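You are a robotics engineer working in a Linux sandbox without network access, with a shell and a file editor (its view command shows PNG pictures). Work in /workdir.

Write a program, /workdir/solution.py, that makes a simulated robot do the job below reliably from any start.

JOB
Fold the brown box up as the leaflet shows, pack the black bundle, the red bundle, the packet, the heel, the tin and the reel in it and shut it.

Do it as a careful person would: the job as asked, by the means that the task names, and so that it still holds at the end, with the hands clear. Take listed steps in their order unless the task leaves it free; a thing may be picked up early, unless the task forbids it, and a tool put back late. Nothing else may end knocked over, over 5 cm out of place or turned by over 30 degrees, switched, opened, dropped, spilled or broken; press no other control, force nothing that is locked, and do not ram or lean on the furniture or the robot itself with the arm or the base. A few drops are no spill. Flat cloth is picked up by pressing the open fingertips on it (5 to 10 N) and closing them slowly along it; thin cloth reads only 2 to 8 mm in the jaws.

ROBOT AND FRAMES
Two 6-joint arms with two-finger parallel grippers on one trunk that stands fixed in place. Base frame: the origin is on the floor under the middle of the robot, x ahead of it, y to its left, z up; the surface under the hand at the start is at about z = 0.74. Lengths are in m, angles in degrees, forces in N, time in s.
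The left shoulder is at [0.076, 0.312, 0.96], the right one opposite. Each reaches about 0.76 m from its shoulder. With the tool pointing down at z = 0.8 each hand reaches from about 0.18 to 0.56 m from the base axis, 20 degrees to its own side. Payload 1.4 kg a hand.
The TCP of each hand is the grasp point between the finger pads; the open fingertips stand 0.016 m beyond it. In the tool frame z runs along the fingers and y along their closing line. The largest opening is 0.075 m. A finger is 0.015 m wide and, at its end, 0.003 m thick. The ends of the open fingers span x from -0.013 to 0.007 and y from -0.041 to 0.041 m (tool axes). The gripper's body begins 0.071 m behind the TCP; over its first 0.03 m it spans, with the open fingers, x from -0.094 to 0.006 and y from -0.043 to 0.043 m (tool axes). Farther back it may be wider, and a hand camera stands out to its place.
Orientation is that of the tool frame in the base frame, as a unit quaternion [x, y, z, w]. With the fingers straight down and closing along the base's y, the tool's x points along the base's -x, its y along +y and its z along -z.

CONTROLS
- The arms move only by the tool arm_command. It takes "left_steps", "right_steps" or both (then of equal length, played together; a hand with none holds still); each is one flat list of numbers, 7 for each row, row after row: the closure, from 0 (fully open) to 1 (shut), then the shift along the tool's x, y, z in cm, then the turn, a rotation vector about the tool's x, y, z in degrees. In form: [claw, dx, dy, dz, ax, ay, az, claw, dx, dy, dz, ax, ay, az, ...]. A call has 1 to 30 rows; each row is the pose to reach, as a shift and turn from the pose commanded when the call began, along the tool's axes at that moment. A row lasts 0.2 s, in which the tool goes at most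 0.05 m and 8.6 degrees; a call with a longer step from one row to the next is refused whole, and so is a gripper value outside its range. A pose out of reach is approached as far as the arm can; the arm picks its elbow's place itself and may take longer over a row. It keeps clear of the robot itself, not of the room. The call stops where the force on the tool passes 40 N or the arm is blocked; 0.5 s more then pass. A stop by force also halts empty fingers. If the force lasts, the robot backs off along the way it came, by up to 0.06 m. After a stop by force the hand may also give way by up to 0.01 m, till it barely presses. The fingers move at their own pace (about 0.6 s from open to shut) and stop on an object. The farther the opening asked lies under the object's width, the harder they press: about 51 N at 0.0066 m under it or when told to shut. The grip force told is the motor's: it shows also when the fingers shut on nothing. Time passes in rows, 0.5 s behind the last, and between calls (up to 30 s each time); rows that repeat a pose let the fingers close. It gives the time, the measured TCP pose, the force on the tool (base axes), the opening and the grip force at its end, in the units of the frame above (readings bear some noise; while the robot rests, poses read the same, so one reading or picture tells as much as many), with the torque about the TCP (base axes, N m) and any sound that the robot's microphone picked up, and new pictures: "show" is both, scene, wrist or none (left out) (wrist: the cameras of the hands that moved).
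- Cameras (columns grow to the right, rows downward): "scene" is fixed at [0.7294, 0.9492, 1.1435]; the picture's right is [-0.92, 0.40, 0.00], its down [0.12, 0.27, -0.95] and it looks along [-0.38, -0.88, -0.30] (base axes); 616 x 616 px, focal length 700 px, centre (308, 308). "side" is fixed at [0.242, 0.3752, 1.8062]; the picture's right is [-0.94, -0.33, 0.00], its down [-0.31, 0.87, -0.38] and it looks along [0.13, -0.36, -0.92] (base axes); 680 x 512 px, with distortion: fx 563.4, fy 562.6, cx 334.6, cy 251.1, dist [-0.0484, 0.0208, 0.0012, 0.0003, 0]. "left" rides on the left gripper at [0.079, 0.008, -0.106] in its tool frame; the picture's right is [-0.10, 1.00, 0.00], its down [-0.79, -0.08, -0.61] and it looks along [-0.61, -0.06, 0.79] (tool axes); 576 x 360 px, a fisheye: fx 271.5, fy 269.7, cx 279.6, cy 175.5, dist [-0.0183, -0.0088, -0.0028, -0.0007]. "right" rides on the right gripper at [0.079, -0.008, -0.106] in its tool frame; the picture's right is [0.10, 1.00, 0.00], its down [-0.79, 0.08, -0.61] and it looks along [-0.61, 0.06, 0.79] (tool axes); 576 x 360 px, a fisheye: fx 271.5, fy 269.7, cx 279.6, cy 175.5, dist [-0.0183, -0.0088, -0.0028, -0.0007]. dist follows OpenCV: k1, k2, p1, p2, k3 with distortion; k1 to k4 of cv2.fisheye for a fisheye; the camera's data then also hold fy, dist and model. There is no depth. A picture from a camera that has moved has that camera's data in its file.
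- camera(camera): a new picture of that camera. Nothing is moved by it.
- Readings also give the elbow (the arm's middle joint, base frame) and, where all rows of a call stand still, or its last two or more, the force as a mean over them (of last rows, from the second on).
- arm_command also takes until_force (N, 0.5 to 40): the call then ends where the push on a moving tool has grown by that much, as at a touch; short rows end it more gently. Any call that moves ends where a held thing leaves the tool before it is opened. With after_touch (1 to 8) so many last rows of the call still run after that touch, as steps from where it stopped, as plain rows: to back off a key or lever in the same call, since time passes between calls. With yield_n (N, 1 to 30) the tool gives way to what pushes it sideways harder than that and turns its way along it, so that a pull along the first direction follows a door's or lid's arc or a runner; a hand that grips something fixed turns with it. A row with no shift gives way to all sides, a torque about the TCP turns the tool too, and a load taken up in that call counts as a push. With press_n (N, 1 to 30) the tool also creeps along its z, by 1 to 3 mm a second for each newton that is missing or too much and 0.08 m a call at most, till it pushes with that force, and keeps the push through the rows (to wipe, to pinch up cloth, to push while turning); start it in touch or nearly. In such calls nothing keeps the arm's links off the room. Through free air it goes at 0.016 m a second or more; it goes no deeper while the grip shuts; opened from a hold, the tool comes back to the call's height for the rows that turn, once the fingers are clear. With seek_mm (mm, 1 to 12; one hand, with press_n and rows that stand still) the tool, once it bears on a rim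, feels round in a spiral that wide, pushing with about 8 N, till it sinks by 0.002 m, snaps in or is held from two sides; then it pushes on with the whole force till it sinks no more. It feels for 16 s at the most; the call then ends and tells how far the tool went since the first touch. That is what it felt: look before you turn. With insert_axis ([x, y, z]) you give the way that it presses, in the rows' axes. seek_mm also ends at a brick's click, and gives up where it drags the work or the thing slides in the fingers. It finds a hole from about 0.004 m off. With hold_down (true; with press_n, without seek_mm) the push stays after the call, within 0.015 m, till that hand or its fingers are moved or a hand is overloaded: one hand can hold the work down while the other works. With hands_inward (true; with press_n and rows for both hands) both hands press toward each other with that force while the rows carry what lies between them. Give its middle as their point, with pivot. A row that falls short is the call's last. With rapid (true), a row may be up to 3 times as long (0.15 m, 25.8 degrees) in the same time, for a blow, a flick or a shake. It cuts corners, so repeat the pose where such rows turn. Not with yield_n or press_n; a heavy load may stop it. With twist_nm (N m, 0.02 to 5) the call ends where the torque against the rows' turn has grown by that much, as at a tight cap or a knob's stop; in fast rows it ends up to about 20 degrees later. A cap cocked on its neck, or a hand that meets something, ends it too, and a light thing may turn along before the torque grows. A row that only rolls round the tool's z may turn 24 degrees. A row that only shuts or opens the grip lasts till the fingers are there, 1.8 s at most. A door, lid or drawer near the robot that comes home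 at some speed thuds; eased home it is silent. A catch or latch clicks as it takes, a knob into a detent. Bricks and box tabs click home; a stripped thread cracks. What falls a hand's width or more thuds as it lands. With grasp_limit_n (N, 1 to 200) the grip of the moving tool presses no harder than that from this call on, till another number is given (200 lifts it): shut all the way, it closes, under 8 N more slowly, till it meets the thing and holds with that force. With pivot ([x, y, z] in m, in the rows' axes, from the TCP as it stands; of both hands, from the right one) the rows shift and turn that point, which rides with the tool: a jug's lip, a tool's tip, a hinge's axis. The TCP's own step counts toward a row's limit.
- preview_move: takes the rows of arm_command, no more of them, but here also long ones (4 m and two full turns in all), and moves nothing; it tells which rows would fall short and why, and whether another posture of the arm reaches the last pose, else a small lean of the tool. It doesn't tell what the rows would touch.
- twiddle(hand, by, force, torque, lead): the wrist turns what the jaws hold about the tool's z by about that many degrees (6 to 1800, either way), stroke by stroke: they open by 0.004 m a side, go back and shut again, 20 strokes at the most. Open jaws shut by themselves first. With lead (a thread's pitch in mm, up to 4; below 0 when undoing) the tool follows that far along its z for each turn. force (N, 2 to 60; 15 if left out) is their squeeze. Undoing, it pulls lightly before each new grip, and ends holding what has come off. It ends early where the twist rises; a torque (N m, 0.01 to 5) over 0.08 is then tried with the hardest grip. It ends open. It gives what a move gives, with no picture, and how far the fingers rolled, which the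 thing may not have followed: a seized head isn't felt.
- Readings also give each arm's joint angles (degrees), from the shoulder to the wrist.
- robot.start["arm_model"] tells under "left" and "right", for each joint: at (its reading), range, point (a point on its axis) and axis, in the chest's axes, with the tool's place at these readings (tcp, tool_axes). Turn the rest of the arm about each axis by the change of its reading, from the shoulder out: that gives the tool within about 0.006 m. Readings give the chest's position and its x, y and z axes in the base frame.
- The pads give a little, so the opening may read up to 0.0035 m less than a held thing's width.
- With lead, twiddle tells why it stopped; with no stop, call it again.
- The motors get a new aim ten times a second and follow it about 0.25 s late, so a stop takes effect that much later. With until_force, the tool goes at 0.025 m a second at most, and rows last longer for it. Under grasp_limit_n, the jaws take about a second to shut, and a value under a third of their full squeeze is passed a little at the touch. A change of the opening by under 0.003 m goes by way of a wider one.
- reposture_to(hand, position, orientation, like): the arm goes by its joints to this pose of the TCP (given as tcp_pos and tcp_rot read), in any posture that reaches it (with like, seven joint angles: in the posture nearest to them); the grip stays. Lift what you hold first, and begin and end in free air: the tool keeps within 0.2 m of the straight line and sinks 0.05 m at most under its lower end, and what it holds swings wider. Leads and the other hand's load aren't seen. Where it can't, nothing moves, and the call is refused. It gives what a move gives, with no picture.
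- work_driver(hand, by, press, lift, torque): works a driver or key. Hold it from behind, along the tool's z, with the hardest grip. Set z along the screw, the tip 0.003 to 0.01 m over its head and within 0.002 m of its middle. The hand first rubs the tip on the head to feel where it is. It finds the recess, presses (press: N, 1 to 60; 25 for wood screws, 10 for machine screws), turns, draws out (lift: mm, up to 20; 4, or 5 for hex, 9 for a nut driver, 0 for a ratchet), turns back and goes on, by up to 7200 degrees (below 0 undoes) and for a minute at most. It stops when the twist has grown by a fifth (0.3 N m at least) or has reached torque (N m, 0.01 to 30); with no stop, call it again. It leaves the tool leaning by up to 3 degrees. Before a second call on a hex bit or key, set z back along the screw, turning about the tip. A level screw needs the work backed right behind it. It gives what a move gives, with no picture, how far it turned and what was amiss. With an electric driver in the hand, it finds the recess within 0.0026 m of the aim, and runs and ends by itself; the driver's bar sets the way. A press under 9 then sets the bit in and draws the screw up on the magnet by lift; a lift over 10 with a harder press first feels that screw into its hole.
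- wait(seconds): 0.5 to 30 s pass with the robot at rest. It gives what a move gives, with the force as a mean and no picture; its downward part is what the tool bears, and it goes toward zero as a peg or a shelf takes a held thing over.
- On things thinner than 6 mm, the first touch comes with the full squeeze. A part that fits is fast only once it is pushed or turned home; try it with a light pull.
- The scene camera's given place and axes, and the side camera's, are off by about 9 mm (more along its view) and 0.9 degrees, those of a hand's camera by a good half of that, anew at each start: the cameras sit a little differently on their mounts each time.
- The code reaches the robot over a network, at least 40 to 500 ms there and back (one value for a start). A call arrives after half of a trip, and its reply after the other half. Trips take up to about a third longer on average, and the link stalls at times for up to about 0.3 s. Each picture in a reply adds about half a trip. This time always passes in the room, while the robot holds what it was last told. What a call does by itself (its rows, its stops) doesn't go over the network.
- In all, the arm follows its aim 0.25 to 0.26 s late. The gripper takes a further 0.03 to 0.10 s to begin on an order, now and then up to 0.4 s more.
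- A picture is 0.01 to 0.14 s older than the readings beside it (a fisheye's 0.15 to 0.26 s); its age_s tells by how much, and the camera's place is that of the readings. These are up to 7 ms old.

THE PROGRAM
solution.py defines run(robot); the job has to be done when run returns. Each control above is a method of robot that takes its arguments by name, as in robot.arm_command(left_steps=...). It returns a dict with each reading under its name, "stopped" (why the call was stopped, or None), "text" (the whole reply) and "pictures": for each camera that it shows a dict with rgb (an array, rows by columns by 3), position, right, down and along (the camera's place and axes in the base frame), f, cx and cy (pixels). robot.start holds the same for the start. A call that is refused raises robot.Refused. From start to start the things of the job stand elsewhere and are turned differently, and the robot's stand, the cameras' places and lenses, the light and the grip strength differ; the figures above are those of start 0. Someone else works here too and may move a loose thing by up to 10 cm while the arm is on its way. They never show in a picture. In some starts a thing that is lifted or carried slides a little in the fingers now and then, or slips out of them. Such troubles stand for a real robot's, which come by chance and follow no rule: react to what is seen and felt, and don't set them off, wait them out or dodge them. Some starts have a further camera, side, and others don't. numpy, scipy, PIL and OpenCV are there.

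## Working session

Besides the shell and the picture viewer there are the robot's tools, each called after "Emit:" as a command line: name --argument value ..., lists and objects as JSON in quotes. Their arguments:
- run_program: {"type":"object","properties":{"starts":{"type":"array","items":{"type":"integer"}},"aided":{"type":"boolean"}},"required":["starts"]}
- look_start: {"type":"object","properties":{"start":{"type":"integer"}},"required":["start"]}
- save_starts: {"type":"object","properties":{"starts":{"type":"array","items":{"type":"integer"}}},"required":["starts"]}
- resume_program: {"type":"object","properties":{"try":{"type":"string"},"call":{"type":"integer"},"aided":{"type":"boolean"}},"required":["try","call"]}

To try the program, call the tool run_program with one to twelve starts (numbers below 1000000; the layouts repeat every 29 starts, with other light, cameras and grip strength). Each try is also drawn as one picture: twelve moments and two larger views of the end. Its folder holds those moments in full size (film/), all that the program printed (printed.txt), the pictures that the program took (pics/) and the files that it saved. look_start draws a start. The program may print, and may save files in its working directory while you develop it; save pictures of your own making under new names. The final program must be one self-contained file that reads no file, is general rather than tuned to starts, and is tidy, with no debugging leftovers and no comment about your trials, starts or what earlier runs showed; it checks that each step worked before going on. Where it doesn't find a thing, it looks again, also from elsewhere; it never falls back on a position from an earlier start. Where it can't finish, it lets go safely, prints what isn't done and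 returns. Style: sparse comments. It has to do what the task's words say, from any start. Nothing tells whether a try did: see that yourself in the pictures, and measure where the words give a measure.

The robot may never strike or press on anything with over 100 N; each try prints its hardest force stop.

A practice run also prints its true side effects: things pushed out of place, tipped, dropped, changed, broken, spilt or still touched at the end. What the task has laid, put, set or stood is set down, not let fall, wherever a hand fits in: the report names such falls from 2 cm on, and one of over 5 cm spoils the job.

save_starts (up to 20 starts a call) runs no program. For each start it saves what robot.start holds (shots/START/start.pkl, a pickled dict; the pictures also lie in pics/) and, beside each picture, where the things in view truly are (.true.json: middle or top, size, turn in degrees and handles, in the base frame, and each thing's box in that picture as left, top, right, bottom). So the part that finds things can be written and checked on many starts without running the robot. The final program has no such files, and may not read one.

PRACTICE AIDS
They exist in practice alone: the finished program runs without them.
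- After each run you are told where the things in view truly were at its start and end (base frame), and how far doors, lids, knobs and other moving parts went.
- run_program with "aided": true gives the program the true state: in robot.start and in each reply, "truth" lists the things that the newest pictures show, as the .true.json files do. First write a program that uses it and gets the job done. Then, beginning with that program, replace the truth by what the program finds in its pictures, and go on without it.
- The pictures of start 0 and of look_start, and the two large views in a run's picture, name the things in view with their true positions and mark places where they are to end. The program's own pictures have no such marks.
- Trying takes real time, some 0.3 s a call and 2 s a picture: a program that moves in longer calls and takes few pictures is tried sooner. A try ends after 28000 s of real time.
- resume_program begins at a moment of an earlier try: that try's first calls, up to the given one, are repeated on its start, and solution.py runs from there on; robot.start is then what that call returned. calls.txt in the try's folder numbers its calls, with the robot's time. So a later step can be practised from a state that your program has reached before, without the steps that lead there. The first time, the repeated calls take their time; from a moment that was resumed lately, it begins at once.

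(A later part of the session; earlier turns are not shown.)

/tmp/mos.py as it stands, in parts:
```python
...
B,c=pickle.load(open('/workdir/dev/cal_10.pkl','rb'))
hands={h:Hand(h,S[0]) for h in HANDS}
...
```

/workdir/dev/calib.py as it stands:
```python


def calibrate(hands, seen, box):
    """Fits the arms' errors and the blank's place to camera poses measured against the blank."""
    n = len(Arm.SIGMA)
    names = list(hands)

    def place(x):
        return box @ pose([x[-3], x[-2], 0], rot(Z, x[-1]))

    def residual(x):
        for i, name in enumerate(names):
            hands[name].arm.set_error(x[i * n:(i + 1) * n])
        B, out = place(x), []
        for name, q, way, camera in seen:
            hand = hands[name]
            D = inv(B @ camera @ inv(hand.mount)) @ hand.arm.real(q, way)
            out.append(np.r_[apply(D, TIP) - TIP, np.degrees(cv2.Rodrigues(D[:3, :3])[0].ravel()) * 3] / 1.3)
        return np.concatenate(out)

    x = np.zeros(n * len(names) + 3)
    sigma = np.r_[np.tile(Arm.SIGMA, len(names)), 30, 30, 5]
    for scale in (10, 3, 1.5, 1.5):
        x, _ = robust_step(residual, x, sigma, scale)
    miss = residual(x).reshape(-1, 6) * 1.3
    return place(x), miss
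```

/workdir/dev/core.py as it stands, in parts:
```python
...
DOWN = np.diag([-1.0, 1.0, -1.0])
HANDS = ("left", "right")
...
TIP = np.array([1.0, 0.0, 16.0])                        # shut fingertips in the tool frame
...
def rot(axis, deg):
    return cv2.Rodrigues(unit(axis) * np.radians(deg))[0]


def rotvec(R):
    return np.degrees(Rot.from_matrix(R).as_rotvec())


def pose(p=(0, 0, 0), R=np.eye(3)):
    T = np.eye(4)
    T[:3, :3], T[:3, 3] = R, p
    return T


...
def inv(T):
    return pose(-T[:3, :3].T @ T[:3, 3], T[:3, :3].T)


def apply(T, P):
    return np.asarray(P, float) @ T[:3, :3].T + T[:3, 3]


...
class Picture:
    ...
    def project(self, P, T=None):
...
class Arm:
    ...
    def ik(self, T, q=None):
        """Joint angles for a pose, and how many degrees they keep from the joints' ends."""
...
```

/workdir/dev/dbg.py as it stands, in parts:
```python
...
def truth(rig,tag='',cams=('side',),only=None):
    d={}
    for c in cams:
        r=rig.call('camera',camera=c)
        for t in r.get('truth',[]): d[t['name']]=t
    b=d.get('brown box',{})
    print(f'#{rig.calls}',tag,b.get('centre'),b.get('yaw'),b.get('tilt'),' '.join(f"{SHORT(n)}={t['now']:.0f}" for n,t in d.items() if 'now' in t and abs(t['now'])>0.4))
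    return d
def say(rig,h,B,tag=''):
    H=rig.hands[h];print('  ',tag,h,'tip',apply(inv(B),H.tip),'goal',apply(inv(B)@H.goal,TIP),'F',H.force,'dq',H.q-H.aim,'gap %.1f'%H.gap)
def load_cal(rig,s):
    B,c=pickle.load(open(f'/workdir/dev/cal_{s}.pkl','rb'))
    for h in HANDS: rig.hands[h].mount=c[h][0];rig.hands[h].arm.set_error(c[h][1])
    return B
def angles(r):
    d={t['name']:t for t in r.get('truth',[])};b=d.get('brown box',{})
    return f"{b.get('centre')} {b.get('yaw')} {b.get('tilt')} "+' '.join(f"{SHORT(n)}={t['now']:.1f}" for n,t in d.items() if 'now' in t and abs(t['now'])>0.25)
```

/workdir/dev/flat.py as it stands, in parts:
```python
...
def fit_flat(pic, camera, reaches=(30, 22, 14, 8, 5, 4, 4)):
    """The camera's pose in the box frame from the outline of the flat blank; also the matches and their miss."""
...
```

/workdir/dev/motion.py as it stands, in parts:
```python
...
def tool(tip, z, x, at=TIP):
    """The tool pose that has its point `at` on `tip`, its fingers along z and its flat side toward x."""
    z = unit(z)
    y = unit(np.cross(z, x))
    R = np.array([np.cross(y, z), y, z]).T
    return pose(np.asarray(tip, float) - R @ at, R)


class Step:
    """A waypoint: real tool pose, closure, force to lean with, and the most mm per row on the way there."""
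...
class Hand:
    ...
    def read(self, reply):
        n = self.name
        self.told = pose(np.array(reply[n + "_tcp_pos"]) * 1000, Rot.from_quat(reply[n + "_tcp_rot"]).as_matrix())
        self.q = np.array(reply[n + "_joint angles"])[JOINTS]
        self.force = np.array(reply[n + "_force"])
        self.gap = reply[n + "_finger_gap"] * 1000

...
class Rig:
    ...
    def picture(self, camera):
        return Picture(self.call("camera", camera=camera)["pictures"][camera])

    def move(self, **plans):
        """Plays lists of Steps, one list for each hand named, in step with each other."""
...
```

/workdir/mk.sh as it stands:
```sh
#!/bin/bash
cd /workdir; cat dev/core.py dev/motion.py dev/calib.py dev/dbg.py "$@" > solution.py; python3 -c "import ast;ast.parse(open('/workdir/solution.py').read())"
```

View /tmp/mos.png

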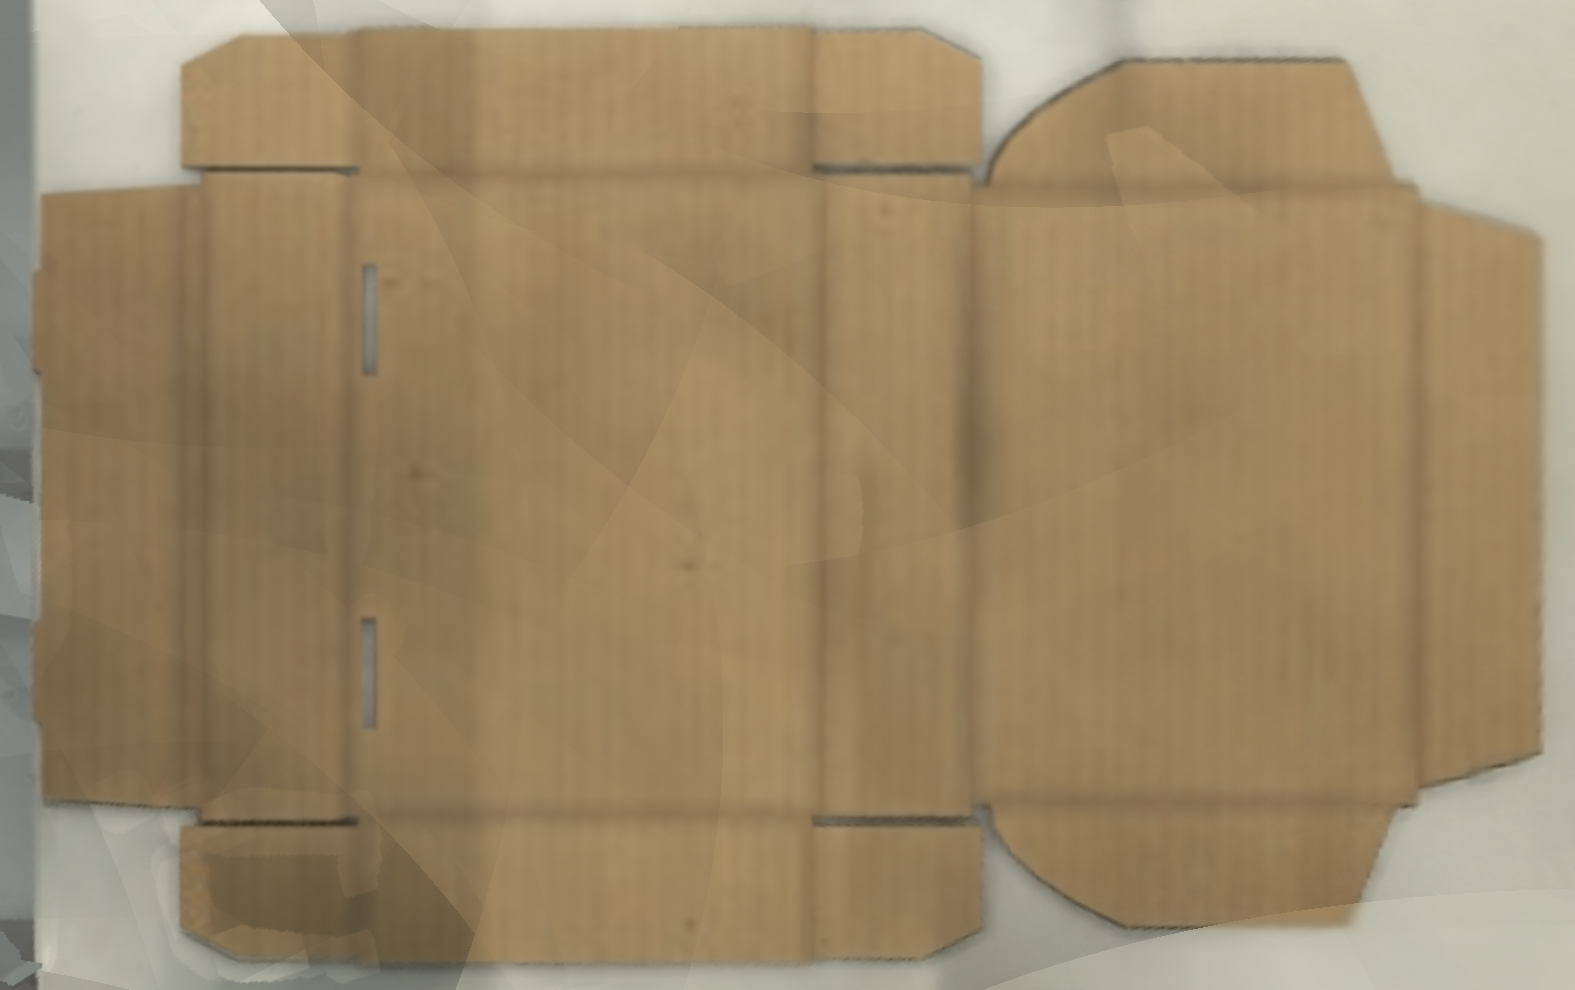

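```bash
cd /workdir
sed -i 's#dev/calib.py dev/dbg.py#dev/flat.py dev/calib.py dev/dbg.py#' mk.sh
cat >> dev/dbg.py <<'E'
def about(p,axis,deg): return pose(p)@pose(R=rot(axis,deg))@pose(-np.asarray(p,float))
def crop(pic,H,at,w=30,h=30,k=4):
    u=pic.project(np.asarray(at,float),H.mount).astype(int)
    return cv2.resize(pic.rgb[u[1]-h:u[1]+h,u[0]-w:u[0]+w],None,fx=k,fy=k,interpolation=cv2.INTER_CUBIC)
def sheet(T,cols,name='m.png'):
    T=T+[T[0]*0]*(-len(T)%cols)
    cv2.imwrite(name,np.vstack([np.hstack(T[i:i+cols]) for i in range(0,len(T),cols)])[...,::-1])
E
cat > dev/e1.py <<'E'
def run(robot):
    rig=Rig(robot);B=load_cal(rig,10);L,R=rig.hands['left'],rig.hands['right']
    T=[]
    def at(z,roll,y=131.8): return B@tool([92,y,z],rot(X,roll)@-Z,-X)
    for F,roll in ((8,0),(15,-2),(20,2)):
        rig.move(left=[Step(at(40,roll),1-60/75),Step(at(12,roll),pace=12)])
        p=rig.picture('left');C,n,m=fit_flat(p,inv(B)@L.T@L.mount);print('seen',n,m,apply(C@inv(L.mount),TIP),rotvec((C@inv(L.mount))[:3,:3]@DOWN),apply(inv(B),L.tip))
        rig.move(left=[Step(at(-2,roll),pace=4)])
        rig.move(left=[Step(pose([0,0,-2])@L.T,push=[0,0,-F],rows=3)]);say(rig,'left',B)
        for g in (56,52,48,44,40,36):
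            rig.move(left=[Step(None,1-g/75,push=[0,0,-F],rows=2)])
            print(g,apply(inv(B),L.tip),L.force,L.gap,rig.reply['left_grasp_force'],angles(rig.reply))
            if g in (52,48,44,36): T.append(crop(rig.picture('left'),L,TIP,65,30,3))
        if L.gap>40:
            for z in (0,5,15,30):
                rig.move(left=[Step(at(z,roll),pace=3,rows=3)]);print(z,apply(inv(B),L.tip),L.force,L.gap,angles(rig.reply))
            truth(rig,cams=('scene','side'))
            rig.move(left=[Step(at(0,roll),pace=5)])
        rig.move(left=[Step(None,1-60/75,rows=3),Step(at(20,roll),pace=6)])
    sheet(T,4)
E
./mk.sh dev/e1.py
```

```text
(no output)
```

Emit:
run_program --starts '[10]' --aided true

```text
start 10: the program ran to its end; ended at 58 s after 59 calls; force stops 0; side effects: none; picture: runs/016_start10/film.png
truly, at the start (base frame, m): brown box middle [0.392, 0.04, 0.741], turned -90.0 degrees; black bundle middle [0.257, 0.29, 0.75], turned 21.0 degrees; brown box inside top [0.393, 0.04, 0.743], turned -90.0 degrees; red bundle middle [0.434, -0.251, 0.75], turned -116.0 degrees; packet middle [0.478, 0.25, 0.751], turned 163.0 degrees; heel middle [0.68, -0.226, 0.751], turned 73.0 degrees; tin middle [0.585, -0.205, 0.75], turned -2.0 degrees; reel middle [0.565, 0.24, 0.755], turned 147.0 degrees; yellow duster middle [0.373, -0.577, 0.74]; pink sock middle [0.64, -0.682, 0.743]; brown box left front ear middle [0.287, 0.172, 0.741], turned to -0.0 degrees (shut 90.0, open 0.0); brown box left side middle [0.392, 0.171, 0.741], turned to 0.0 degrees (shut 90.0, open 0.0)
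truly, at the end (base frame, m): brown box middle [0.388, 0.043, 0.742], turned -91.0 degrees; black bundle middle [0.257, 0.29, 0.75], turned 21.0 degrees; brown box inside top [0.389, 0.043, 0.743], turned -91.0 degrees; red bundle middle [0.434, -0.251, 0.75], turned -116.0 degrees; packet middle [0.478, 0.25, 0.751], turned 163.0 degrees; heel middle [0.68, -0.226, 0.751], turned 73.0 degrees; tin middle [0.585, -0.205, 0.75], turned -2.0 degrees; reel middle [0.565, 0.24, 0.755], turned 147.0 degrees; brown box left back ear middle [0.492, 0.172, 0.742], turned to 0.1 degrees (shut 90.0, open 0.0); brown box left side middle [0.389, 0.174, 0.742], turned to 0.1 degrees (shut 90.0, open 0.0); brown box left lid wing middle [0.594, 0.161, 0.742], turned to 0.1 degrees (shut 90.0, open 0.0); brown box back wall middle [0.491, 0.041, 0.741], turned to 0.0 degrees (shut 90.0, open 0.0); brown box lid middle [0.59, 0.04, 0.741], turned to -0.0 degrees (shut 90.0, open 0.0); brown box left front ear middle [0.284, 0.175, 0.742], turned to 0.1 degrees (shut 90.0, open 0.0); yellow duster middle [0.373, -0.577, 0.74]; brown box front wall middle [0.284, 0.044, 0.742], turned to -0.0 degrees (shut 90.0, open 0.0)
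truly, parts that move: brown box left front ear turns from 90 (shut) to 0 (open) degrees: -0 at the start, -0 to 0.1 on the way, 0.1 at the end; brown box left side turns from 90 (shut) to 0 (open) degrees: 0 at the start, -3.9 to 0.9 on the way, 0.1 at the end; brown box left back ear turns from 90 (shut) to 0 (open) degrees: 0 at the start, -2.6 to 0.5 on the way, 0.1 at the end; brown box left lid wing turns from 90 (shut) to 0 (open) degrees: 0 at the start, 0 to 0.1 on the way, 0.1 at the end; brown box back wall turns from 90 (shut) to 0 (open) degrees: -0 at the start, -1 to -0 on the way, 0 at the end; brown box lid turns from 90 (shut) to 0 (open) degrees: 0 at the start, -0.2 to 0.1 on the way, -0 at the end; brown box front wall turns from 90 (shut) to 0 (open) degrees: -0 at the start, -0 to 0.1 on the way, -0 at the end; brown box lid flap turns from 90 (shut) to 0 (open) degrees: -0 at the start, -0 to -0 on the way, -0 at the end
0.0 0 Lside=0.7
36 [ 94.3 130.2  -0.2] [-1.1  0.7  1.9] 42.2 58.9 [0.392, 0.039, 0.741] -90.0 0 Lside=0.7
0 [ 92.8 130.5   1.6] [-2.8  0.1  0.5] 42.2 [0.388, 0.04, 0.743] -90.0 0 Lbear=-1.1 Lside=0.4
5 [ 94.3 132.7   5.6] [-2.2  0.1 -0.5] 42.2 [0.387, 0.043, 0.745] -91.0 1 Lbear=-1.5
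15 [ 90.7 132.4  10.9] [ 0.  -0.8 -1.3] 42.2 [0.382, 0.043, 0.748] -91.0 2 Lbear=-2.2 Lside=-1.3 bwall=-0.4
30 [ 90.6 134.7  25. ] [ 0.2 -0.4 -2.9] 42.2 [0.383, 0.045, 0.756] -91.0 5 Lbear=-2.6 Lside=-3.4 bwall=-0.8
#20  [0.383, 0.045, 0.756] -91.0 5 Lbear=-3 Lside=-3 bwall=-1
seen 121 0.1337844268449016 [ 96.6 136.9  17.7] [-2.6 -0.7  0.3] [ 92.8 130.6  14. ]
    left tip [ 92.7 130.6  -0.8] goal [ 92.9 129.8  -0.6] F [ 1.  -1.1 13.2] dq [-0.  -0.2  0.4 -0.3  0.3  0.3] gap 60.0
56 [ 92.5 131.7  -1.8] [-0.6  0.1 14.3] 56.4 1.8 [0.387, 0.035, 0.741] -91.0 0 Lside=0.5
52 [ 92.  130.8  -1.7] [ 2.6 -1.4 12.9] 52.699999999999996 1.3 [0.386, 0.036, 0.741] -91.0 0 Lside=0.5
48 [ 92.2 131.5  -1.1] [ 0.4  0.4 10.6] 47.800000000000004 1.4 [0.386, 0.038, 0.741] -91.0 0 Lside=0.5
44 [ 91.3 130.5  -2.6] [-1.5  1.8 14.4] 44.2 3.3 [0.387, 0.039, 0.741] -91.0 0 Lside=0.3
40 [ 92.3 130.5  -1.5] [ 2.7 -0.5 14.3] 42.4 27.9 [0.387, 0.038, 0.741] -91.0 0 Lbear=0.5
36 [ 91.6 131.5  -2.5] [-1.9  0.7 15.2] 42.2 59.2 [0.387, 0.038, 0.742] -91.0 0 Lside=0.3
0 [ 95.8 131.5   1.3] [-2.6  0.  -0.7] 42.2 [0.386, 0.04, 0.742] -91.0 0 Lbear=-0.7 Lside=0.5
5 [ 92.6 133.5   2.5] [ 3.1 -1.  -0.9] 42.2 [0.382, 0.042, 0.742] -91.0 0 Lbear=-1.4 Lside=0.9
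15 [ 90.2 133.9  11.2] [ 1.   0.1 -3.4] 42.2 [0.38, 0.043, 0.747] -91.0 2 Lbear=-1.9 Lside=-1.0
30 [ 90.3 130.8  26.7] [ 0.8 -0.2 -2. ] 42.2 [0.38, 0.043, 0.757] -91.0 5 Lbear=-2.1 Lside=-3.9 bwall=-1.0
#42  [0.38, 0.043, 0.757] -91.0 5 Lbear=-2 Lside=-4 bwall=-1
seen 116 0.14750660074051947 [ 99.3 136.2  19.2] [ 2.6 -1.   2.4] [ 93.1 133.2  15.8]
    left tip [ 93.2 132.2   0.3] goal [ 93.3 131.8   1.8] F [ 1.7  1.4 13.3] dq [-0.4 -0.1  0.5 -0.6 -1.  -0.6] gap 60.3
56 [ 93.8 130.9   0.2] [-0.7  2.1 13.5] 55.9 0.1 [0.387, 0.04, 0.741] -91.0 0 
52 [ 93.8 129.1   0.1] [-1.5  1.2 14.1] 52.400000000000006 0.1 [0.387, 0.041, 0.741] -91.0 0 
48 [ 93.3 128.7   0.1] [-0.2  0.5 13.4] 48.2 0.0 [0.388, 0.042, 0.741] -91.0 0 
44 [ 93.6 128.   -0.2] [-2.6 -0.2 12.4] 43.8 0.5 [0.388, 0.042, 0.742] -90.0 0 
40 [ 93.8 127.   -0.2] [ 1.  -1.4 13.5] 39.800000000000004 0.0 [0.388, 0.043, 0.741] -90.0 0 
36 [ 94.  126.2  -0.3] [ 0.6 -0.4 13.8] 36.3 2.6 [0.388, 0.043, 0.741] -90.0 0
```

```bash
cd /workdir
cat > dev/e1.py <<'E'
def run(robot):
    rig=Rig(robot);B=load_cal(rig,10);L,R=rig.hands['left'],rig.hands['right']
    def at(z,roll=-1,y=131.8): return B@tool([92,y,z],rot(X,roll)@-Z,-X)
    hold=lambda z:B@tool([30,-30,z],[0.1,0.5,-1],[-1,0,0])
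    rig.move(left=[Step(at(40),1-60/75),Step(at(12),pace=12),Step(at(-2),pace=4)],right=[Step(hold(80),1),Step(hold(15),pace=15),Step(hold(8),pace=5)])
    truth(rig,cams=('side','left'))
    F=10
    rig.move(left=[Step(pose([0,0,-2])@L.T,push=[0,0,-F],rows=3)]+[Step(None,1-g/75,push=[0,0,-F],rows=2) for g in (56,52,48,44,40,36)])
    print(L.gap,angles(rig.reply))
    rig.move(right=[Step(hold(-3),pace=4)])
    rig.move(right=[Step(pose([0,0,-2])@R.T,push=[0,0,-25],rows=3)]);say(rig,'right',B)
    G=L.T
    for a in (0,5,10,15,20,25,30,35,40,45,50,55,60,50,40,30,20,10,0):
        rig.move(left=[Step(B@about([0,106.5,1.5],X,a)@inv(B)@G,pace=2.5,rows=2)])
        print(a,rotvec(L.T[:3,:3]@G[:3,:3].T),apply(inv(B),L.tip),L.force,np.round(np.array(rig.reply['left_ft_torque'])*100),L.gap,angles(rig.reply))
        if a==60: truth(rig,cams=('scene','left'))
        if L.gap<38: break
    rig.move(left=[Step(None,1-60/75,rows=3),Step(at(60),pace=6)])
    truth(rig,cams=('scene','left'))
    robot.wait(seconds=10)
    truth(rig,cams=('left',))
E
./mk.sh dev/e1.py
```

```text
(no output)
```

Emit:
run_program --starts '[10]' --aided true

```text
start 10: the program ran to its end; ended at 28 s after 12 calls; force stops 0; side effects: fb box is still touched; picture: runs/017_start10/film.png
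truly, at the start (base frame, m): brown box middle [0.392, 0.04, 0.741], turned -90.0 degrees; black bundle middle [0.257, 0.29, 0.75], turned 21.0 degrees; brown box inside top [0.393, 0.04, 0.743], turned -90.0 degrees; red bundle middle [0.434, -0.251, 0.75], turned -116.0 degrees; packet middle [0.478, 0.25, 0.751], turned 163.0 degrees; heel middle [0.68, -0.226, 0.751], turned 73.0 degrees; tin middle [0.585, -0.205, 0.75], turned -2.0 degrees; reel middle [0.565, 0.24, 0.755], turned 147.0 degrees; yellow duster middle [0.373, -0.577, 0.74]; pink sock middle [0.64, -0.682, 0.743]; brown box left front ear middle [0.287, 0.172, 0.741], turned to -0.0 degrees (shut 90.0, open 0.0); brown box left side middle [0.392, 0.171, 0.741], turned to 0.0 degrees (shut 90.0, open 0.0)
truly, at the end (base frame, m): brown box middle [0.392, 0.035, 0.741], turned -91.0 degrees; black bundle middle [0.257, 0.29, 0.75], turned 21.0 degrees; brown box inside top [0.393, 0.035, 0.743], turned -91.0 degrees; red bundle middle [0.434, -0.251, 0.75], turned -116.0 degrees; packet middle [0.425, 0.307, 0.751], turned 170.0 degrees; heel middle [0.68, -0.226, 0.751], turned 73.0 degrees; tin middle [0.585, -0.205, 0.75], turned -2.0 degrees; reel middle [0.565, 0.24, 0.755], turned 147.0 degrees; brown box left back ear middle [0.496, 0.165, 0.742], turned to 0.1 degrees (shut 90.0, open 0.0); brown box back wall middle [0.495, 0.034, 0.741], turned to 0.1 degrees (shut 90.0, open 0.0); brown box right side middle [0.39, -0.096, 0.742], turned to 0.1 degrees (shut 90.0, open 0.0); brown box left side middle [0.393, 0.166, 0.742], turned to 0.4 degrees (shut 90.0, open 0.0); brown box right back ear middle [0.494, -0.097, 0.742], turned to 0.1 degrees (shut 90.0, open 0.0); brown box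 front wall middle [0.288, 0.036, 0.742], turned to -0.0 degrees (shut 90.0, open 0.0); brown box left lid wing middle [0.598, 0.154, 0.742], turned to 0.1 degrees (shut 90.0, open 0.0); brown box wall top middle [0.26, 0.036, 0.742], turned to -0.0 degrees (shut 90.0, open 0.0)
truly, parts that move: brown box left front ear turns from 90 (shut) to 0 (open) degrees: -0 at the start, -0 to -0 on the way, -0 at the end; brown box left side turns from 90 (shut) to 0 (open) degrees: 0 at the start, 0 to 1.5 on the way, 0.4 at the end; brown box left back ear turns from 90 (shut) to 0 (open) degrees: 0 at the start, -0.1 to 0.1 on the way, 0.1 at the end; brown box back wall turns from 90 (shut) to 0 (open) degrees: 0 at the start, 0 to 0.1 on the way, 0.1 at the end; brown box right side turns from 90 (shut) to 0 (open) degrees: 0 at the start, 0 to 0.1 on the way, 0.1 at the end; brown box left lid wing turns from 90 (shut) to 0 (open) degrees: 0 at the start, 0 to 0.1 on the way, 0.1 at the end; brown box right back ear turns from 90 (shut) to 0 (open) degrees: 0 at the start, 0 to 0.1 on the way, 0.1 at the end; brown box front wall turns from 90 (shut) to 0 (open) degrees: -0 at the start, -0 to -0 on the way, -0 at the end
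#3  [0.392, 0.04, 0.741] -90.0 0 
37.0 [0.392, 0.035, 0.741] -91.0 0 Lside=1.4
    right tip [ 27.3 -32.1  -8.7] goal [ 29.3 -28.9  -2.9] F [-2.9 -2.5 27.7] dq [-0.3  0.9 -0.4  0.6 -0.3  0.1] gap 0.2
0 [-0.1  0.   0.1] [ 93.8 130.5   1.8] [1.2 0.3 2.3] [-6. -1.  0.] 37.0 [0.392, 0.035, 0.741] -91.0 0 Lside=1.5
#10  [0.392, 0.035, 0.741] -91.0 0 
#11  [0.392, 0.035, 0.741] -91.0 0
```

View /workdir/runs/016_start10/m.png

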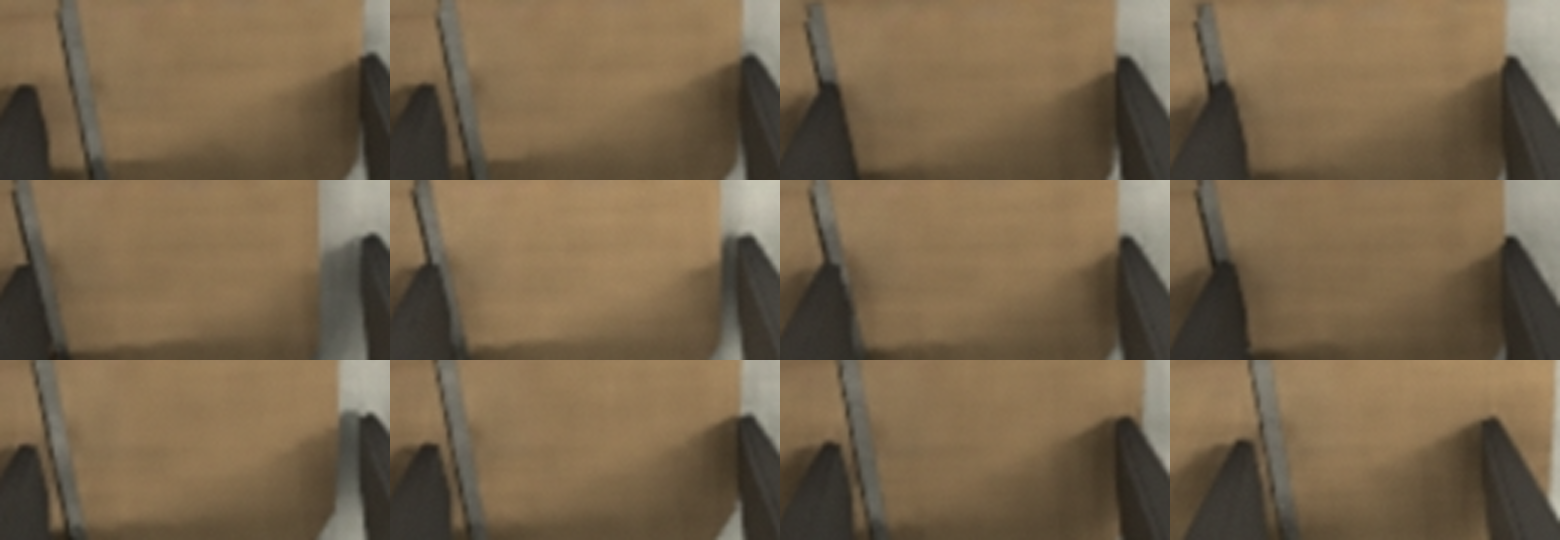

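```bash
cd /workdir; head -12 runs/016_start10/printed.txt
```

```text
seen 116 0.17346604961188805 [ 95.9 132.3  14. ] [ 0.2 -0.8  1.3] [ 92.7 131.4  11.6]
    left tip [ 93.9 129.7   1.6] goal [ 94.  129.5   0.5] F [3.4 1.2 8.2] dq [-0.  -0.6  0.9 -0.7  0.  -0.1] gap 60.0
56 [ 93.3 128.4   0.1] [-2.3  2.1  8. ] 55.800000000000004 0.1 [0.392, 0.04, 0.741] -90.0 0 
52 [ 94.4 128.3   1.2] [ 2.  -0.9  6.9] 52.5 3.3 [0.392, 0.041, 0.741] -90.0 0 
48 [ 94.4 129.1   1.4] [ 1.9 -0.4  7.6] 48.800000000000004 3.6 [0.392, 0.04, 0.741] -90.0 0 Lside=0.3
44 [ 94.2 131.1  -1.8] [-0.7  0.   8.2] 43.6 0.1 [0.392, 0.039, 0.741] -90.0 0 Lside=0.6
40 [ 94.  130.3  -1. ] [-1.9  1.6  2.8] 42.4 29.8 [0.392, 0.039, 0.741] -90.0 0 Lside=0.7
36 [ 94.3 130.2  -0.2] [-1.1  0.7  1.9] 42.2 58.9 [0.392, 0.039, 0.741] -90.0 0 Lside=0.7
0 [ 92.8 130.5   1.6] [-2.8  0.1  0.5] 42.2 [0.388, 0.04, 0.743] -90.0 0 Lbear=-1.1 Lside=0.4
5 [ 94.3 132.7   5.6] [-2.2  0.1 -0.5] 42.2 [0.387, 0.043, 0.745] -91.0 1 Lbear=-1.5
15 [ 90.7 132.4  10.9] [ 0.  -0.8 -1.3] 42.2 [0.382, 0.043, 0.748] -91.0 2 Lbear=-2.2 Lside=-1.3 bwall=-0.4
30 [ 90.6 134.7  25. ] [ 0.2 -0.4 -2.9] 42.2 [0.383, 0.045, 0.756] -91.0 5 Lbear=-2.6 Lside=-3.4 bwall=-0.8
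```

```bash
cd /workdir; cat > dev/e1.py <<'E'
def run(robot):
    rig=Rig(robot);B=load_cal(rig,10);L,R=rig.hands['left'],rig.hands['right']
    def at(z,yi,g,roll=0): return B@tool([92,yi+g/2,z],rot(X,roll)@-Z,-X)
    hold=lambda z:B@tool([30,-30,z],[0.1,0.5,-1],[-1,0,0])
    rig.move(left=[Step(at(40,102,66),1-66/75),Step(at(12,102,66),pace=12),Step(at(8,102,66),pace=4)],right=[Step(hold(80),1),Step(hold(15),pace=15),Step(hold(-2),pace=5)])
    rig.move(right=[Step(pose([0,0,-2])@R.T,push=[0,0,-25],rows=3)]);say(rig,'right',B)
    truth(rig,cams=('side','left'))
    F=[0,0,-7]
    rig.move(left=[Step(at(0,102,66),pace=3),Step(at(0,102,66),push=F,rows=2)]);say(rig,'left',B)
    rig.move(left=[Step(at(0,122,66),push=F,pace=2)]);say(rig,'left',B)
    rig.move(left=[Step(at(-2,112,g),1-g/75,push=F,rows=2) for g in (62,58,54,50,46)]+[Step(at(-2,110,44),1-g/75,push=F,rows=2) for g in (42,36)]+[Step(at(-2,110,44),1,push=F,rows=3)]);say(rig,'left',B)
    print(L.gap,angles(rig.reply))
    G=L.T
    for a in (0,5,10,15,20,25,30,35,40,45,50,55,60,50,40,30,20,10,0):
        rig.move(left=[Step(B@about([0,106.5,1.5],X,a)@inv(B)@G,pace=2.5,rows=2)])
        print(a,rotvec(L.T[:3,:3]@G[:3,:3].T),apply(inv(B),L.tip),L.force,np.round(np.array(rig.reply['left_ft_torque'])*100),L.gap,angles(rig.reply))
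        if a==60: truth(rig,cams=('scene','left'))
        if L.gap<38: break
    rig.move(left=[Step(None,1-60/75,rows=3),Step(at(60,102,60),pace=6)])
    truth(rig,cams=('scene','left'))
    robot.wait(seconds=10)
    truth(rig,cams=('left',))
E
./mk.sh dev/e1.py
```

```text
(no output)
```

Emit:
run_program --starts '[10]' --aided true

```text
start 10: the program ran to its end; ended at 32 s after 13 calls; force stops 0; side effects: fb box is still touched; picture: runs/018_start10/film.png
truly, at the start (base frame, m): brown box middle [0.392, 0.04, 0.741], turned -90.0 degrees; black bundle middle [0.257, 0.29, 0.75], turned 21.0 degrees; brown box inside top [0.393, 0.04, 0.743], turned -90.0 degrees; red bundle middle [0.434, -0.251, 0.75], turned -116.0 degrees; packet middle [0.478, 0.25, 0.751], turned 163.0 degrees; heel middle [0.68, -0.226, 0.751], turned 73.0 degrees; tin middle [0.585, -0.205, 0.75], turned -2.0 degrees; reel middle [0.565, 0.24, 0.755], turned 147.0 degrees; yellow duster middle [0.373, -0.577, 0.74]; pink sock middle [0.64, -0.682, 0.743]; brown box left front ear middle [0.287, 0.172, 0.741], turned to -0.0 degrees (shut 90.0, open 0.0); brown box left side middle [0.392, 0.171, 0.741], turned to 0.0 degrees (shut 90.0, open 0.0)
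truly, at the end (base frame, m): brown box middle [0.392, 0.04, 0.741], turned -90.0 degrees; black bundle middle [0.257, 0.29, 0.75], turned 21.0 degrees; brown box inside top [0.393, 0.04, 0.743], turned -90.0 degrees; red bundle middle [0.434, -0.251, 0.75], turned -116.0 degrees; packet middle [0.478, 0.25, 0.751], turned 163.0 degrees; heel middle [0.68, -0.226, 0.751], turned 73.0 degrees; tin middle [0.585, -0.205, 0.75], turned -2.0 degrees; reel middle [0.565, 0.24, 0.755], turned 147.0 degrees; brown box left back ear middle [0.495, 0.17, 0.742], turned to 0.1 degrees (shut 90.0, open 0.0); brown box back wall middle [0.495, 0.04, 0.741], turned to 0.1 degrees (shut 90.0, open 0.0); brown box right side middle [0.391, -0.091, 0.742], turned to 0.1 degrees (shut 90.0, open 0.0); brown box left side middle [0.392, 0.171, 0.741], turned to 0.1 degrees (shut 90.0, open 0.0); brown box right back ear middle [0.494, -0.091, 0.742], turned to 0.1 degrees (shut 90.0, open 0.0); brown box left lid wing middle [0.598, 0.16, 0.742], turned to 0.0 degrees (shut 90.0, open 0.0); brown box front wall middle [0.288, 0.041, 0.741], turned to -0.0 degrees (shut 90.0, open 0.0); brown box wall top middle [0.26, 0.041, 0.742], turned to -0.0 degrees (shut 90.0, open 0.0)
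truly, parts that move: brown box left front ear turns from 90 (shut) to 0 (open) degrees: -0 at the start, -0 to -0 on the way, -0 at the end; brown box left side turns from 90 (shut) to 0 (open) degrees: 0 at the start, 0 to 0.1 on the way, 0.1 at the end; brown box left back ear turns from 90 (shut) to 0 (open) degrees: 0 at the start, 0 to 0.1 on the way, 0.1 at the end; brown box back wall turns from 90 (shut) to 0 (open) degrees: -0 at the start, -0 to 0.1 on the way, 0.1 at the end; brown box right side turns from 90 (shut) to 0 (open) degrees: 0 at the start, 0 to 0.1 on the way, 0.1 at the end; brown box left lid wing turns from 90 (shut) to 0 (open) degrees: 0 at the start, 0 to 0 on the way, 0 at the end; brown box right back ear turns from 90 (shut) to 0 (open) degrees: 0 at the start, 0 to 0.1 on the way, 0.1 at the end; brown box front wall turns from 90 (shut) to 0 (open) degrees: -0 at the start, -0 to -0 on the way, -0 at the end
    right tip [ 27.5 -33.   -7.5] goal [ 30.6 -29.1  -2.3] F [-1.1 -2.5 27.2] dq [-0.1  0.   1.1 -0.7  0.4  0.2] gap 0.2
#4  [0.392, 0.04, 0.741] -90.0 0 
    left tip [ 95.1 133.3   0.5] goal [ 92. 135.   0.] F [0.4 1.  8.5] dq [-0.1 -0.3  0.3 -0.9 -0.5  0.1] gap 65.9
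    left tip [ 96.6 137.1   0.4] goal [ 92. 155.   0.] F [ 1.5 -4.3  5.6] dq [ 1.3 -0.4  0.3 -2.1 -1.8  1.2] gap 65.6
    left tip [ 98.8 133.4   1.5] goal [ 92. 132.  -2.] F [0.2 0.  8.7] dq [-0.3 -0.1 -0.9 -0.   0.2  0.4] gap 0.0
0.0 [0.392, 0.04, 0.741] -90.0 0 
0 [ 0.1 -0.2  0.3] [100.9 134.5   5.4] [-3.3  1.3  0.3] [-2.  2. -1.] 0.0 [0.392, 0.04, 0.741] -90.0 0 
#11  [0.392, 0.04, 0.741] -90.0 0 
#12  [0.392, 0.04, 0.741] -90.0 0
```

```bash
cd /workdir; cat >> dev/dbg.py <<'E'
def look(rig,h,B):
    H=rig.hands[h];p=rig.picture(h);C,n,m=fit_flat(p,inv(B)@H.T@H.mount,(14,8,5,4,4))
    M=C@inv(H.mount)
    return H.T@inv(M),M,p
E
cat > dev/e1.py <<'E'
def pinch(rig,h,B,T=None):
    L=rig.hands[h];s=1 if h=='left' else -1;g=52
    def at(z,dy=0,roll=0): return tool([92,s*(109.4+g/2+dy),z],rot(X,s*roll)@-Z,-X)
    rig.move(**{h:[Step(B@at(40),1-g/75),Step(B@at(10),pace=12)]})
    for i in range(3):
        B,M,p=look(rig,h,B)
        err=s*apply(M,[1,-s*g/2,16])[1]-109.4;print(' look',apply(M,TIP),rotvec(M[:3,:3]@DOWN),err)
        if i and abs(err)<0.7: break
        rig.move(**{h:[Step(B@at(6),pace=3)]})
    rig.move(**{h:[Step(B@at(-2),pace=2),Step(B@at(-2),push=[0,0,-10],rows=2)]})
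    B,M,p=look(rig,h,B);print(' down',apply(M,[1,-s*g/2,16]),apply(M,[1,s*g/2,16]),rotvec(M[:3,:3]@DOWN),L.force)
    for gg in (48,44,40,0):
        rig.move(**{h:[Step(None,1-gg/75,push=[0,0,-10],rows=2)]})
    B,M,p=look(rig,h,B);print(' shut',L.gap,apply(M,[1,-s*22,16]),apply(M,[1,s*22,16]),rotvec(M[:3,:3]@DOWN),L.force)
    return B
def run(robot):
    rig=Rig(robot);B=load_cal(rig,10);L,R=rig.hands['left'],rig.hands['right']
    hold=lambda z:B@tool([30,-30,z],[0.1,0.5,-1],[-1,0,0])
    BL=pinch(rig,'left',B)
    rig.move(right=[Step(hold(80),1),Step(hold(15),pace=15),Step(hold(-2),pace=5)])
    rig.move(right=[Step(pose([0,0,-2])@R.T,push=[0,0,-25],rows=3)]);say(rig,'right',B)
    truth(rig,cams=('side','left'))
    G=L.T
    for a in (0,5,10,15,20,25,30,35,40,45,50,55,60,50,40,30,20,10,0):
        rig.move(left=[Step(BL@about([0,106.5,1.5],X,a)@inv(BL)@G,pace=2.5,rows=2)])
        print(a,rotvec(L.T[:3,:3]@G[:3,:3].T),apply(inv(BL),L.tip),L.force,np.round(np.array(rig.reply['left_ft_torque'])*100),L.gap,angles(rig.reply))
        if a==60: truth(rig,cams=('scene','left'))
        if L.gap<38: break
    rig.move(left=[Step(None,1-60/75,rows=3),Step(pose([0,0,60])@G,pace=6)])
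    truth(rig,cams=('scene','left'))
    robot.wait(seconds=10)
    truth(rig,cams=('left',))
E
./mk.sh dev/e1.py
```

```text
(no output)
```

Emit:
run_program --starts '[10]' --aided true

```text
start 10: the program crashed; ended at 29 s after 24 calls; force stops 0; side effects: fb box is still touched; fb box left back ear is still touched; picture: runs/019_start10/film.png
truly, at the start (base frame, m): brown box middle [0.392, 0.04, 0.741], turned -90.0 degrees; black bundle middle [0.257, 0.29, 0.75], turned 21.0 degrees; brown box inside top [0.393, 0.04, 0.743], turned -90.0 degrees; red bundle middle [0.434, -0.251, 0.75], turned -116.0 degrees; packet middle [0.478, 0.25, 0.751], turned 163.0 degrees; heel middle [0.68, -0.226, 0.751], turned 73.0 degrees; tin middle [0.585, -0.205, 0.75], turned -2.0 degrees; reel middle [0.565, 0.24, 0.755], turned 147.0 degrees; yellow duster middle [0.373, -0.577, 0.74]; pink sock middle [0.64, -0.682, 0.743]; brown box left front ear middle [0.287, 0.172, 0.741], turned to -0.0 degrees (shut 90.0, open 0.0); brown box left side middle [0.392, 0.171, 0.741], turned to 0.0 degrees (shut 90.0, open 0.0)
truly, at the end (base frame, m): brown box middle [0.393, 0.043, 0.741], turned -90.0 degrees; black bundle middle [0.257, 0.29, 0.75], turned 21.0 degrees; brown box inside top [0.394, 0.043, 0.743], turned -90.0 degrees; red bundle middle [0.434, -0.251, 0.75], turned -116.0 degrees; packet middle [0.478, 0.25, 0.751], turned 163.0 degrees; heel middle [0.68, -0.226, 0.751], turned 73.0 degrees; tin middle [0.585, -0.205, 0.75], turned -2.0 degrees; reel middle [0.565, 0.24, 0.755], turned 147.0 degrees; brown box left back ear middle [0.496, 0.17, 0.754], turned to 0.5 degrees (shut 90.0, open 0.0); brown box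 back wall middle [0.496, 0.043, 0.741], turned to 0.1 degrees (shut 90.0, open 0.0); brown box left side middle [0.393, 0.171, 0.753], turned to 29.0 degrees (shut 90.0, open 0.0); brown box right side middle [0.392, -0.088, 0.741], turned to 0.1 degrees (shut 90.0, open 0.0); brown box left lid wing middle [0.598, 0.163, 0.742], turned to 0.0 degrees (shut 90.0, open 0.0); brown box right back ear middle [0.495, -0.088, 0.742], turned to 0.1 degrees (shut 90.0, open 0.0); brown box front wall middle [0.289, 0.043, 0.742], turned to -0.0 degrees (shut 90.0, open 0.0); brown box right front ear middle [0.287, -0.088, 0.742], turned to -0.0 degrees (shut 90.0, open 0.0)
truly, parts that move: brown box left front ear turns from 90 (shut) to 0 (open) degrees: -0 at the start, -0 to -0 on the way, -0 at the end; brown box left side turns from 90 (shut) to 0 (open) degrees: 0 at the start, 0 to 29 on the way, 29 at the end; brown box left back ear turns from 90 (shut) to 0 (open) degrees: 0 at the start, 0 to 0.5 on the way, 0.5 at the end; brown box left lid wing turns from 90 (shut) to 0 (open) degrees: 0 at the start, 0 to 0 on the way, 0 at the end; brown box back wall turns from 90 (shut) to 0 (open) degrees: -0 at the start, -0 to 0.1 on the way, 0.1 at the end; brown box lid turns from 90 (shut) to 0 (open) degrees: 0 at the start, 0 to 0 on the way, -0 at the end; brown box front wall turns from 90 (shut) to 0 (open) degrees: -0 at the start, -0 to -0 on the way, -0 at the end; brown box right side turns from 90 (shut) to 0 (open) degrees: -0 at the start, -0 to 0.1 on the way, 0.1 at the end
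 look [ 95.4 135.6  13.9] [ 0.2 -0.8  1.8] 0.2139243246376452
 look [ 92.8 136.4   2.8] [-0.2 -0.5 -0.6] 0.9794319260420821
 look [ 91.1 135.1   6.4] [-0.3  0.3  0.4] -0.2574030939746592
 down [ 90.1 109.5   1.2] [ 90.  161.5   1. ] [-0.3  0.2  0.1] [ 0.   1.3 10.7]
 shut 42.2 [ 91.1 110.2  -1.6] [ 91.1 154.2  -1.7] [-0.   0.3  0.1] [-0.9  1.   4.5]
    right tip [ 27.4 -35.8  -7.1] goal [ 29.2 -30.7  -1.3] F [-0.1 -2.4 26.2] dq [-0.1  0.3  0.5  0.1  1.   0.2] gap 0.0
#17  [0.393, 0.043, 0.741] -90.0 0 
0 [-0.  -0.1 -0.1] [ 91.5 132.6  -0.5] [-4.2  1.3 -3.5] [ 9. -7. -7.] 42.2 [0.393, 0.043, 0.741] -90.0 0 
5 [ 4.2 -0.6 -0.4] [ 93.7 131.4   0.4] [-3.3  1.1 -1.4] [ -7.   1. -19.] 42.2 [0.393, 0.043, 0.741] -90.0 0 Lside=4.7
10 [ 8.8 -0.3 -0.4] [ 93.8 130.6   2.8] [-2.1  1.7 -0.6] [-17.  -5. -14.] 42.2 [0.393, 0.043, 0.741] -90.0 0 Lside=9.3
15 [13.7 -0.4 -0.3] [ 94.1 130.5   5. ] [-2.7  1.1 -1.6] [-19.   2. -20.] 42.2 [0.393, 0.043, 0.741] -90.0 0 Lside=14.2
20 [18.8  0.  -0.3] [ 93.7 129.8   6.7] [-3.1  1.8 -0.9] [-22.   3. -18.] 42.2 [0.393, 0.043, 0.741] -90.0 0 Lside=19.3
25 [23.3 -0.1 -0.2] [ 94.  129.    8.8] [-3.2  1.1 -1. ] [-22.  12. -21.] 42.2 [0.393, 0.043, 0.741] -90.0 0 Lside=23.9
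30 [28.3 -0.2 -0.3] [ 94.3 127.2  10.6] [-0.9  0.6 -0.7] [-24.  10. -17.] 42.2 [0.393, 0.043, 0.741] -90.0 0 Lbear=0.5 Lside=29.0
Traceback (most recent call last):
  File "solution.py", line 508, in run
    rig.move(left=[Step(BL@about([0,106.5,1.5],X,a)@inv(BL)@G,pace=2.5,rows=2)])
    ~~~~~~~~^^^^^^^^^^^^^^^^^^^^^^^^^^^^^^^^^^^^^^^^^^^^^^^^^^^^^^^^^^^^^^^^^^^^
  File "solution.py", line 349, in move
    tracks[n] += self.hands[n].rows(plan[i])
                 ~~~~~~~~~~~~~~~~~~^^^^^^^^^
  File "solution.py", line 307, in rows
    raise Failed(f"the {self.name} arm cannot reach {B[:3, 3].round()}")
<run_path>.Failed: the left arm cannot reach [479. 170. 768.]
```

```bash
cd /workdir
cat > dev/off.py <<'E'
import pickle
exec(''.join(open(f'/workdir/dev/{n}.py').read() for n in ('core','motion','flat','calib','dbg')))
def start(s): return pickle.load(open(f'/workdir/shots/{s}/start.pkl','rb'))
ST=start(10);HH={h:Hand(h,ST) for h in HANDS}
E
cat > /tmp/t.py <<'E'
exec(open('/workdir/dev/off.py').read())
A=HH['left'].arm;print(A.low,A.high,A.at);print(A.points,A.axes,A.home)
B=pose([392,40,740])
G=tool([92,132,0],-Z,-X)
for a in range(0,91,10):
    print(a,*A.ik(B@about([0,106.5,1.5],X,a)@G))
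for a in range(0,-91,-15):
    print(a,*A.ik(B@about([0,106.5,1.5],X,a)@G))
E
python3 /tmp/t.py
sed -i 's/for a in (0,5,10,15,20,25,30,35,40,45,50,55,60,50,40,30,20,10,0):/for a in (0,10,20,30,27,24,21,18,15,12):/' dev/e1.py; ./mk.sh dev/e1.py
```

```text
[-148.  -88.   18.  -88.    2. -118.] [173. 118. 175.  88. 178. 118.] [-36.    5.9  89.6  84.5  90.5 -35.3]
[[  60.   299.9  919. ]
 [  76.2  311.6  959.9]
 [  98.1  327.5 1222.5]
 [ 300.   474.3 1258.8]
 [ 332.   497.5 1184.9]
 [ 299.9  474.5 1149.5]] [[ 0.   0.  -1. ]
 [-0.6  0.8  0. ]
 [-0.6  0.8  0. ]
 [-0.6  0.8  0. ]
 [ 0.8  0.6  0. ]
 [ 0.  -0.   1. ]] [[  -1.    -0.    -0.   255.3]
 [  -0.     1.     0.   474.9]
 [   0.     0.    -1.  1018.7]
 [   0.     0.     0.     1. ]]
0 [15.3 61.1 63.9 55.  90.  15.3] 32.97503447996105
10 [18.8 64.7 56.2 62.3 99.5 19.1] 25.724687888092426
20 [ 22.2  71.1  44.5  72.2 108.5  23.5] 15.798178300165219
30 [ 25.3  88.5  11.6  93.7 116.9  28.6] -99.0
40 [ 28.1  82.9  27.   91.4 124.6  34.8] -99.0
50 [ 30.4  85.4  27.   98.3 131.4  42.2] -99.0
60 [ 32.4  88.4  27.  106.6 137.1  51. ] -99.0
70 [ 34.   91.8  27.  115.7 141.7  60.8] -99.0
80 [ 35.2  95.3  27.  125.3 145.1  71.2] -99.0
90 [ 36.2  98.7  27.  134.8 147.4  81.7] -99.0
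0 [15.3 61.1 63.9 55.  90.  15.3] 32.97503447996105
-15 [ 9.9 59.2 70.9 47.3 75.2 10.3] 40.70399077876254
-30 [ 5.  60.8 73.7 42.5 60.1  5.7] 45.45610301752479
-45 [ 0.9 65.6 72.8 40.7 45.   1.3] 43.00723132463943
-60 [-2.  73.2 67.7 42.4 30.1 -3.9] 28.0576243701958
-75 [ -3.4  84.5  55.7  52.4  15.4 -13. ] 13.373631845632646
-90 [ -3.3 115.6   6.  120.7   2.8 -62.4] -99.0
```

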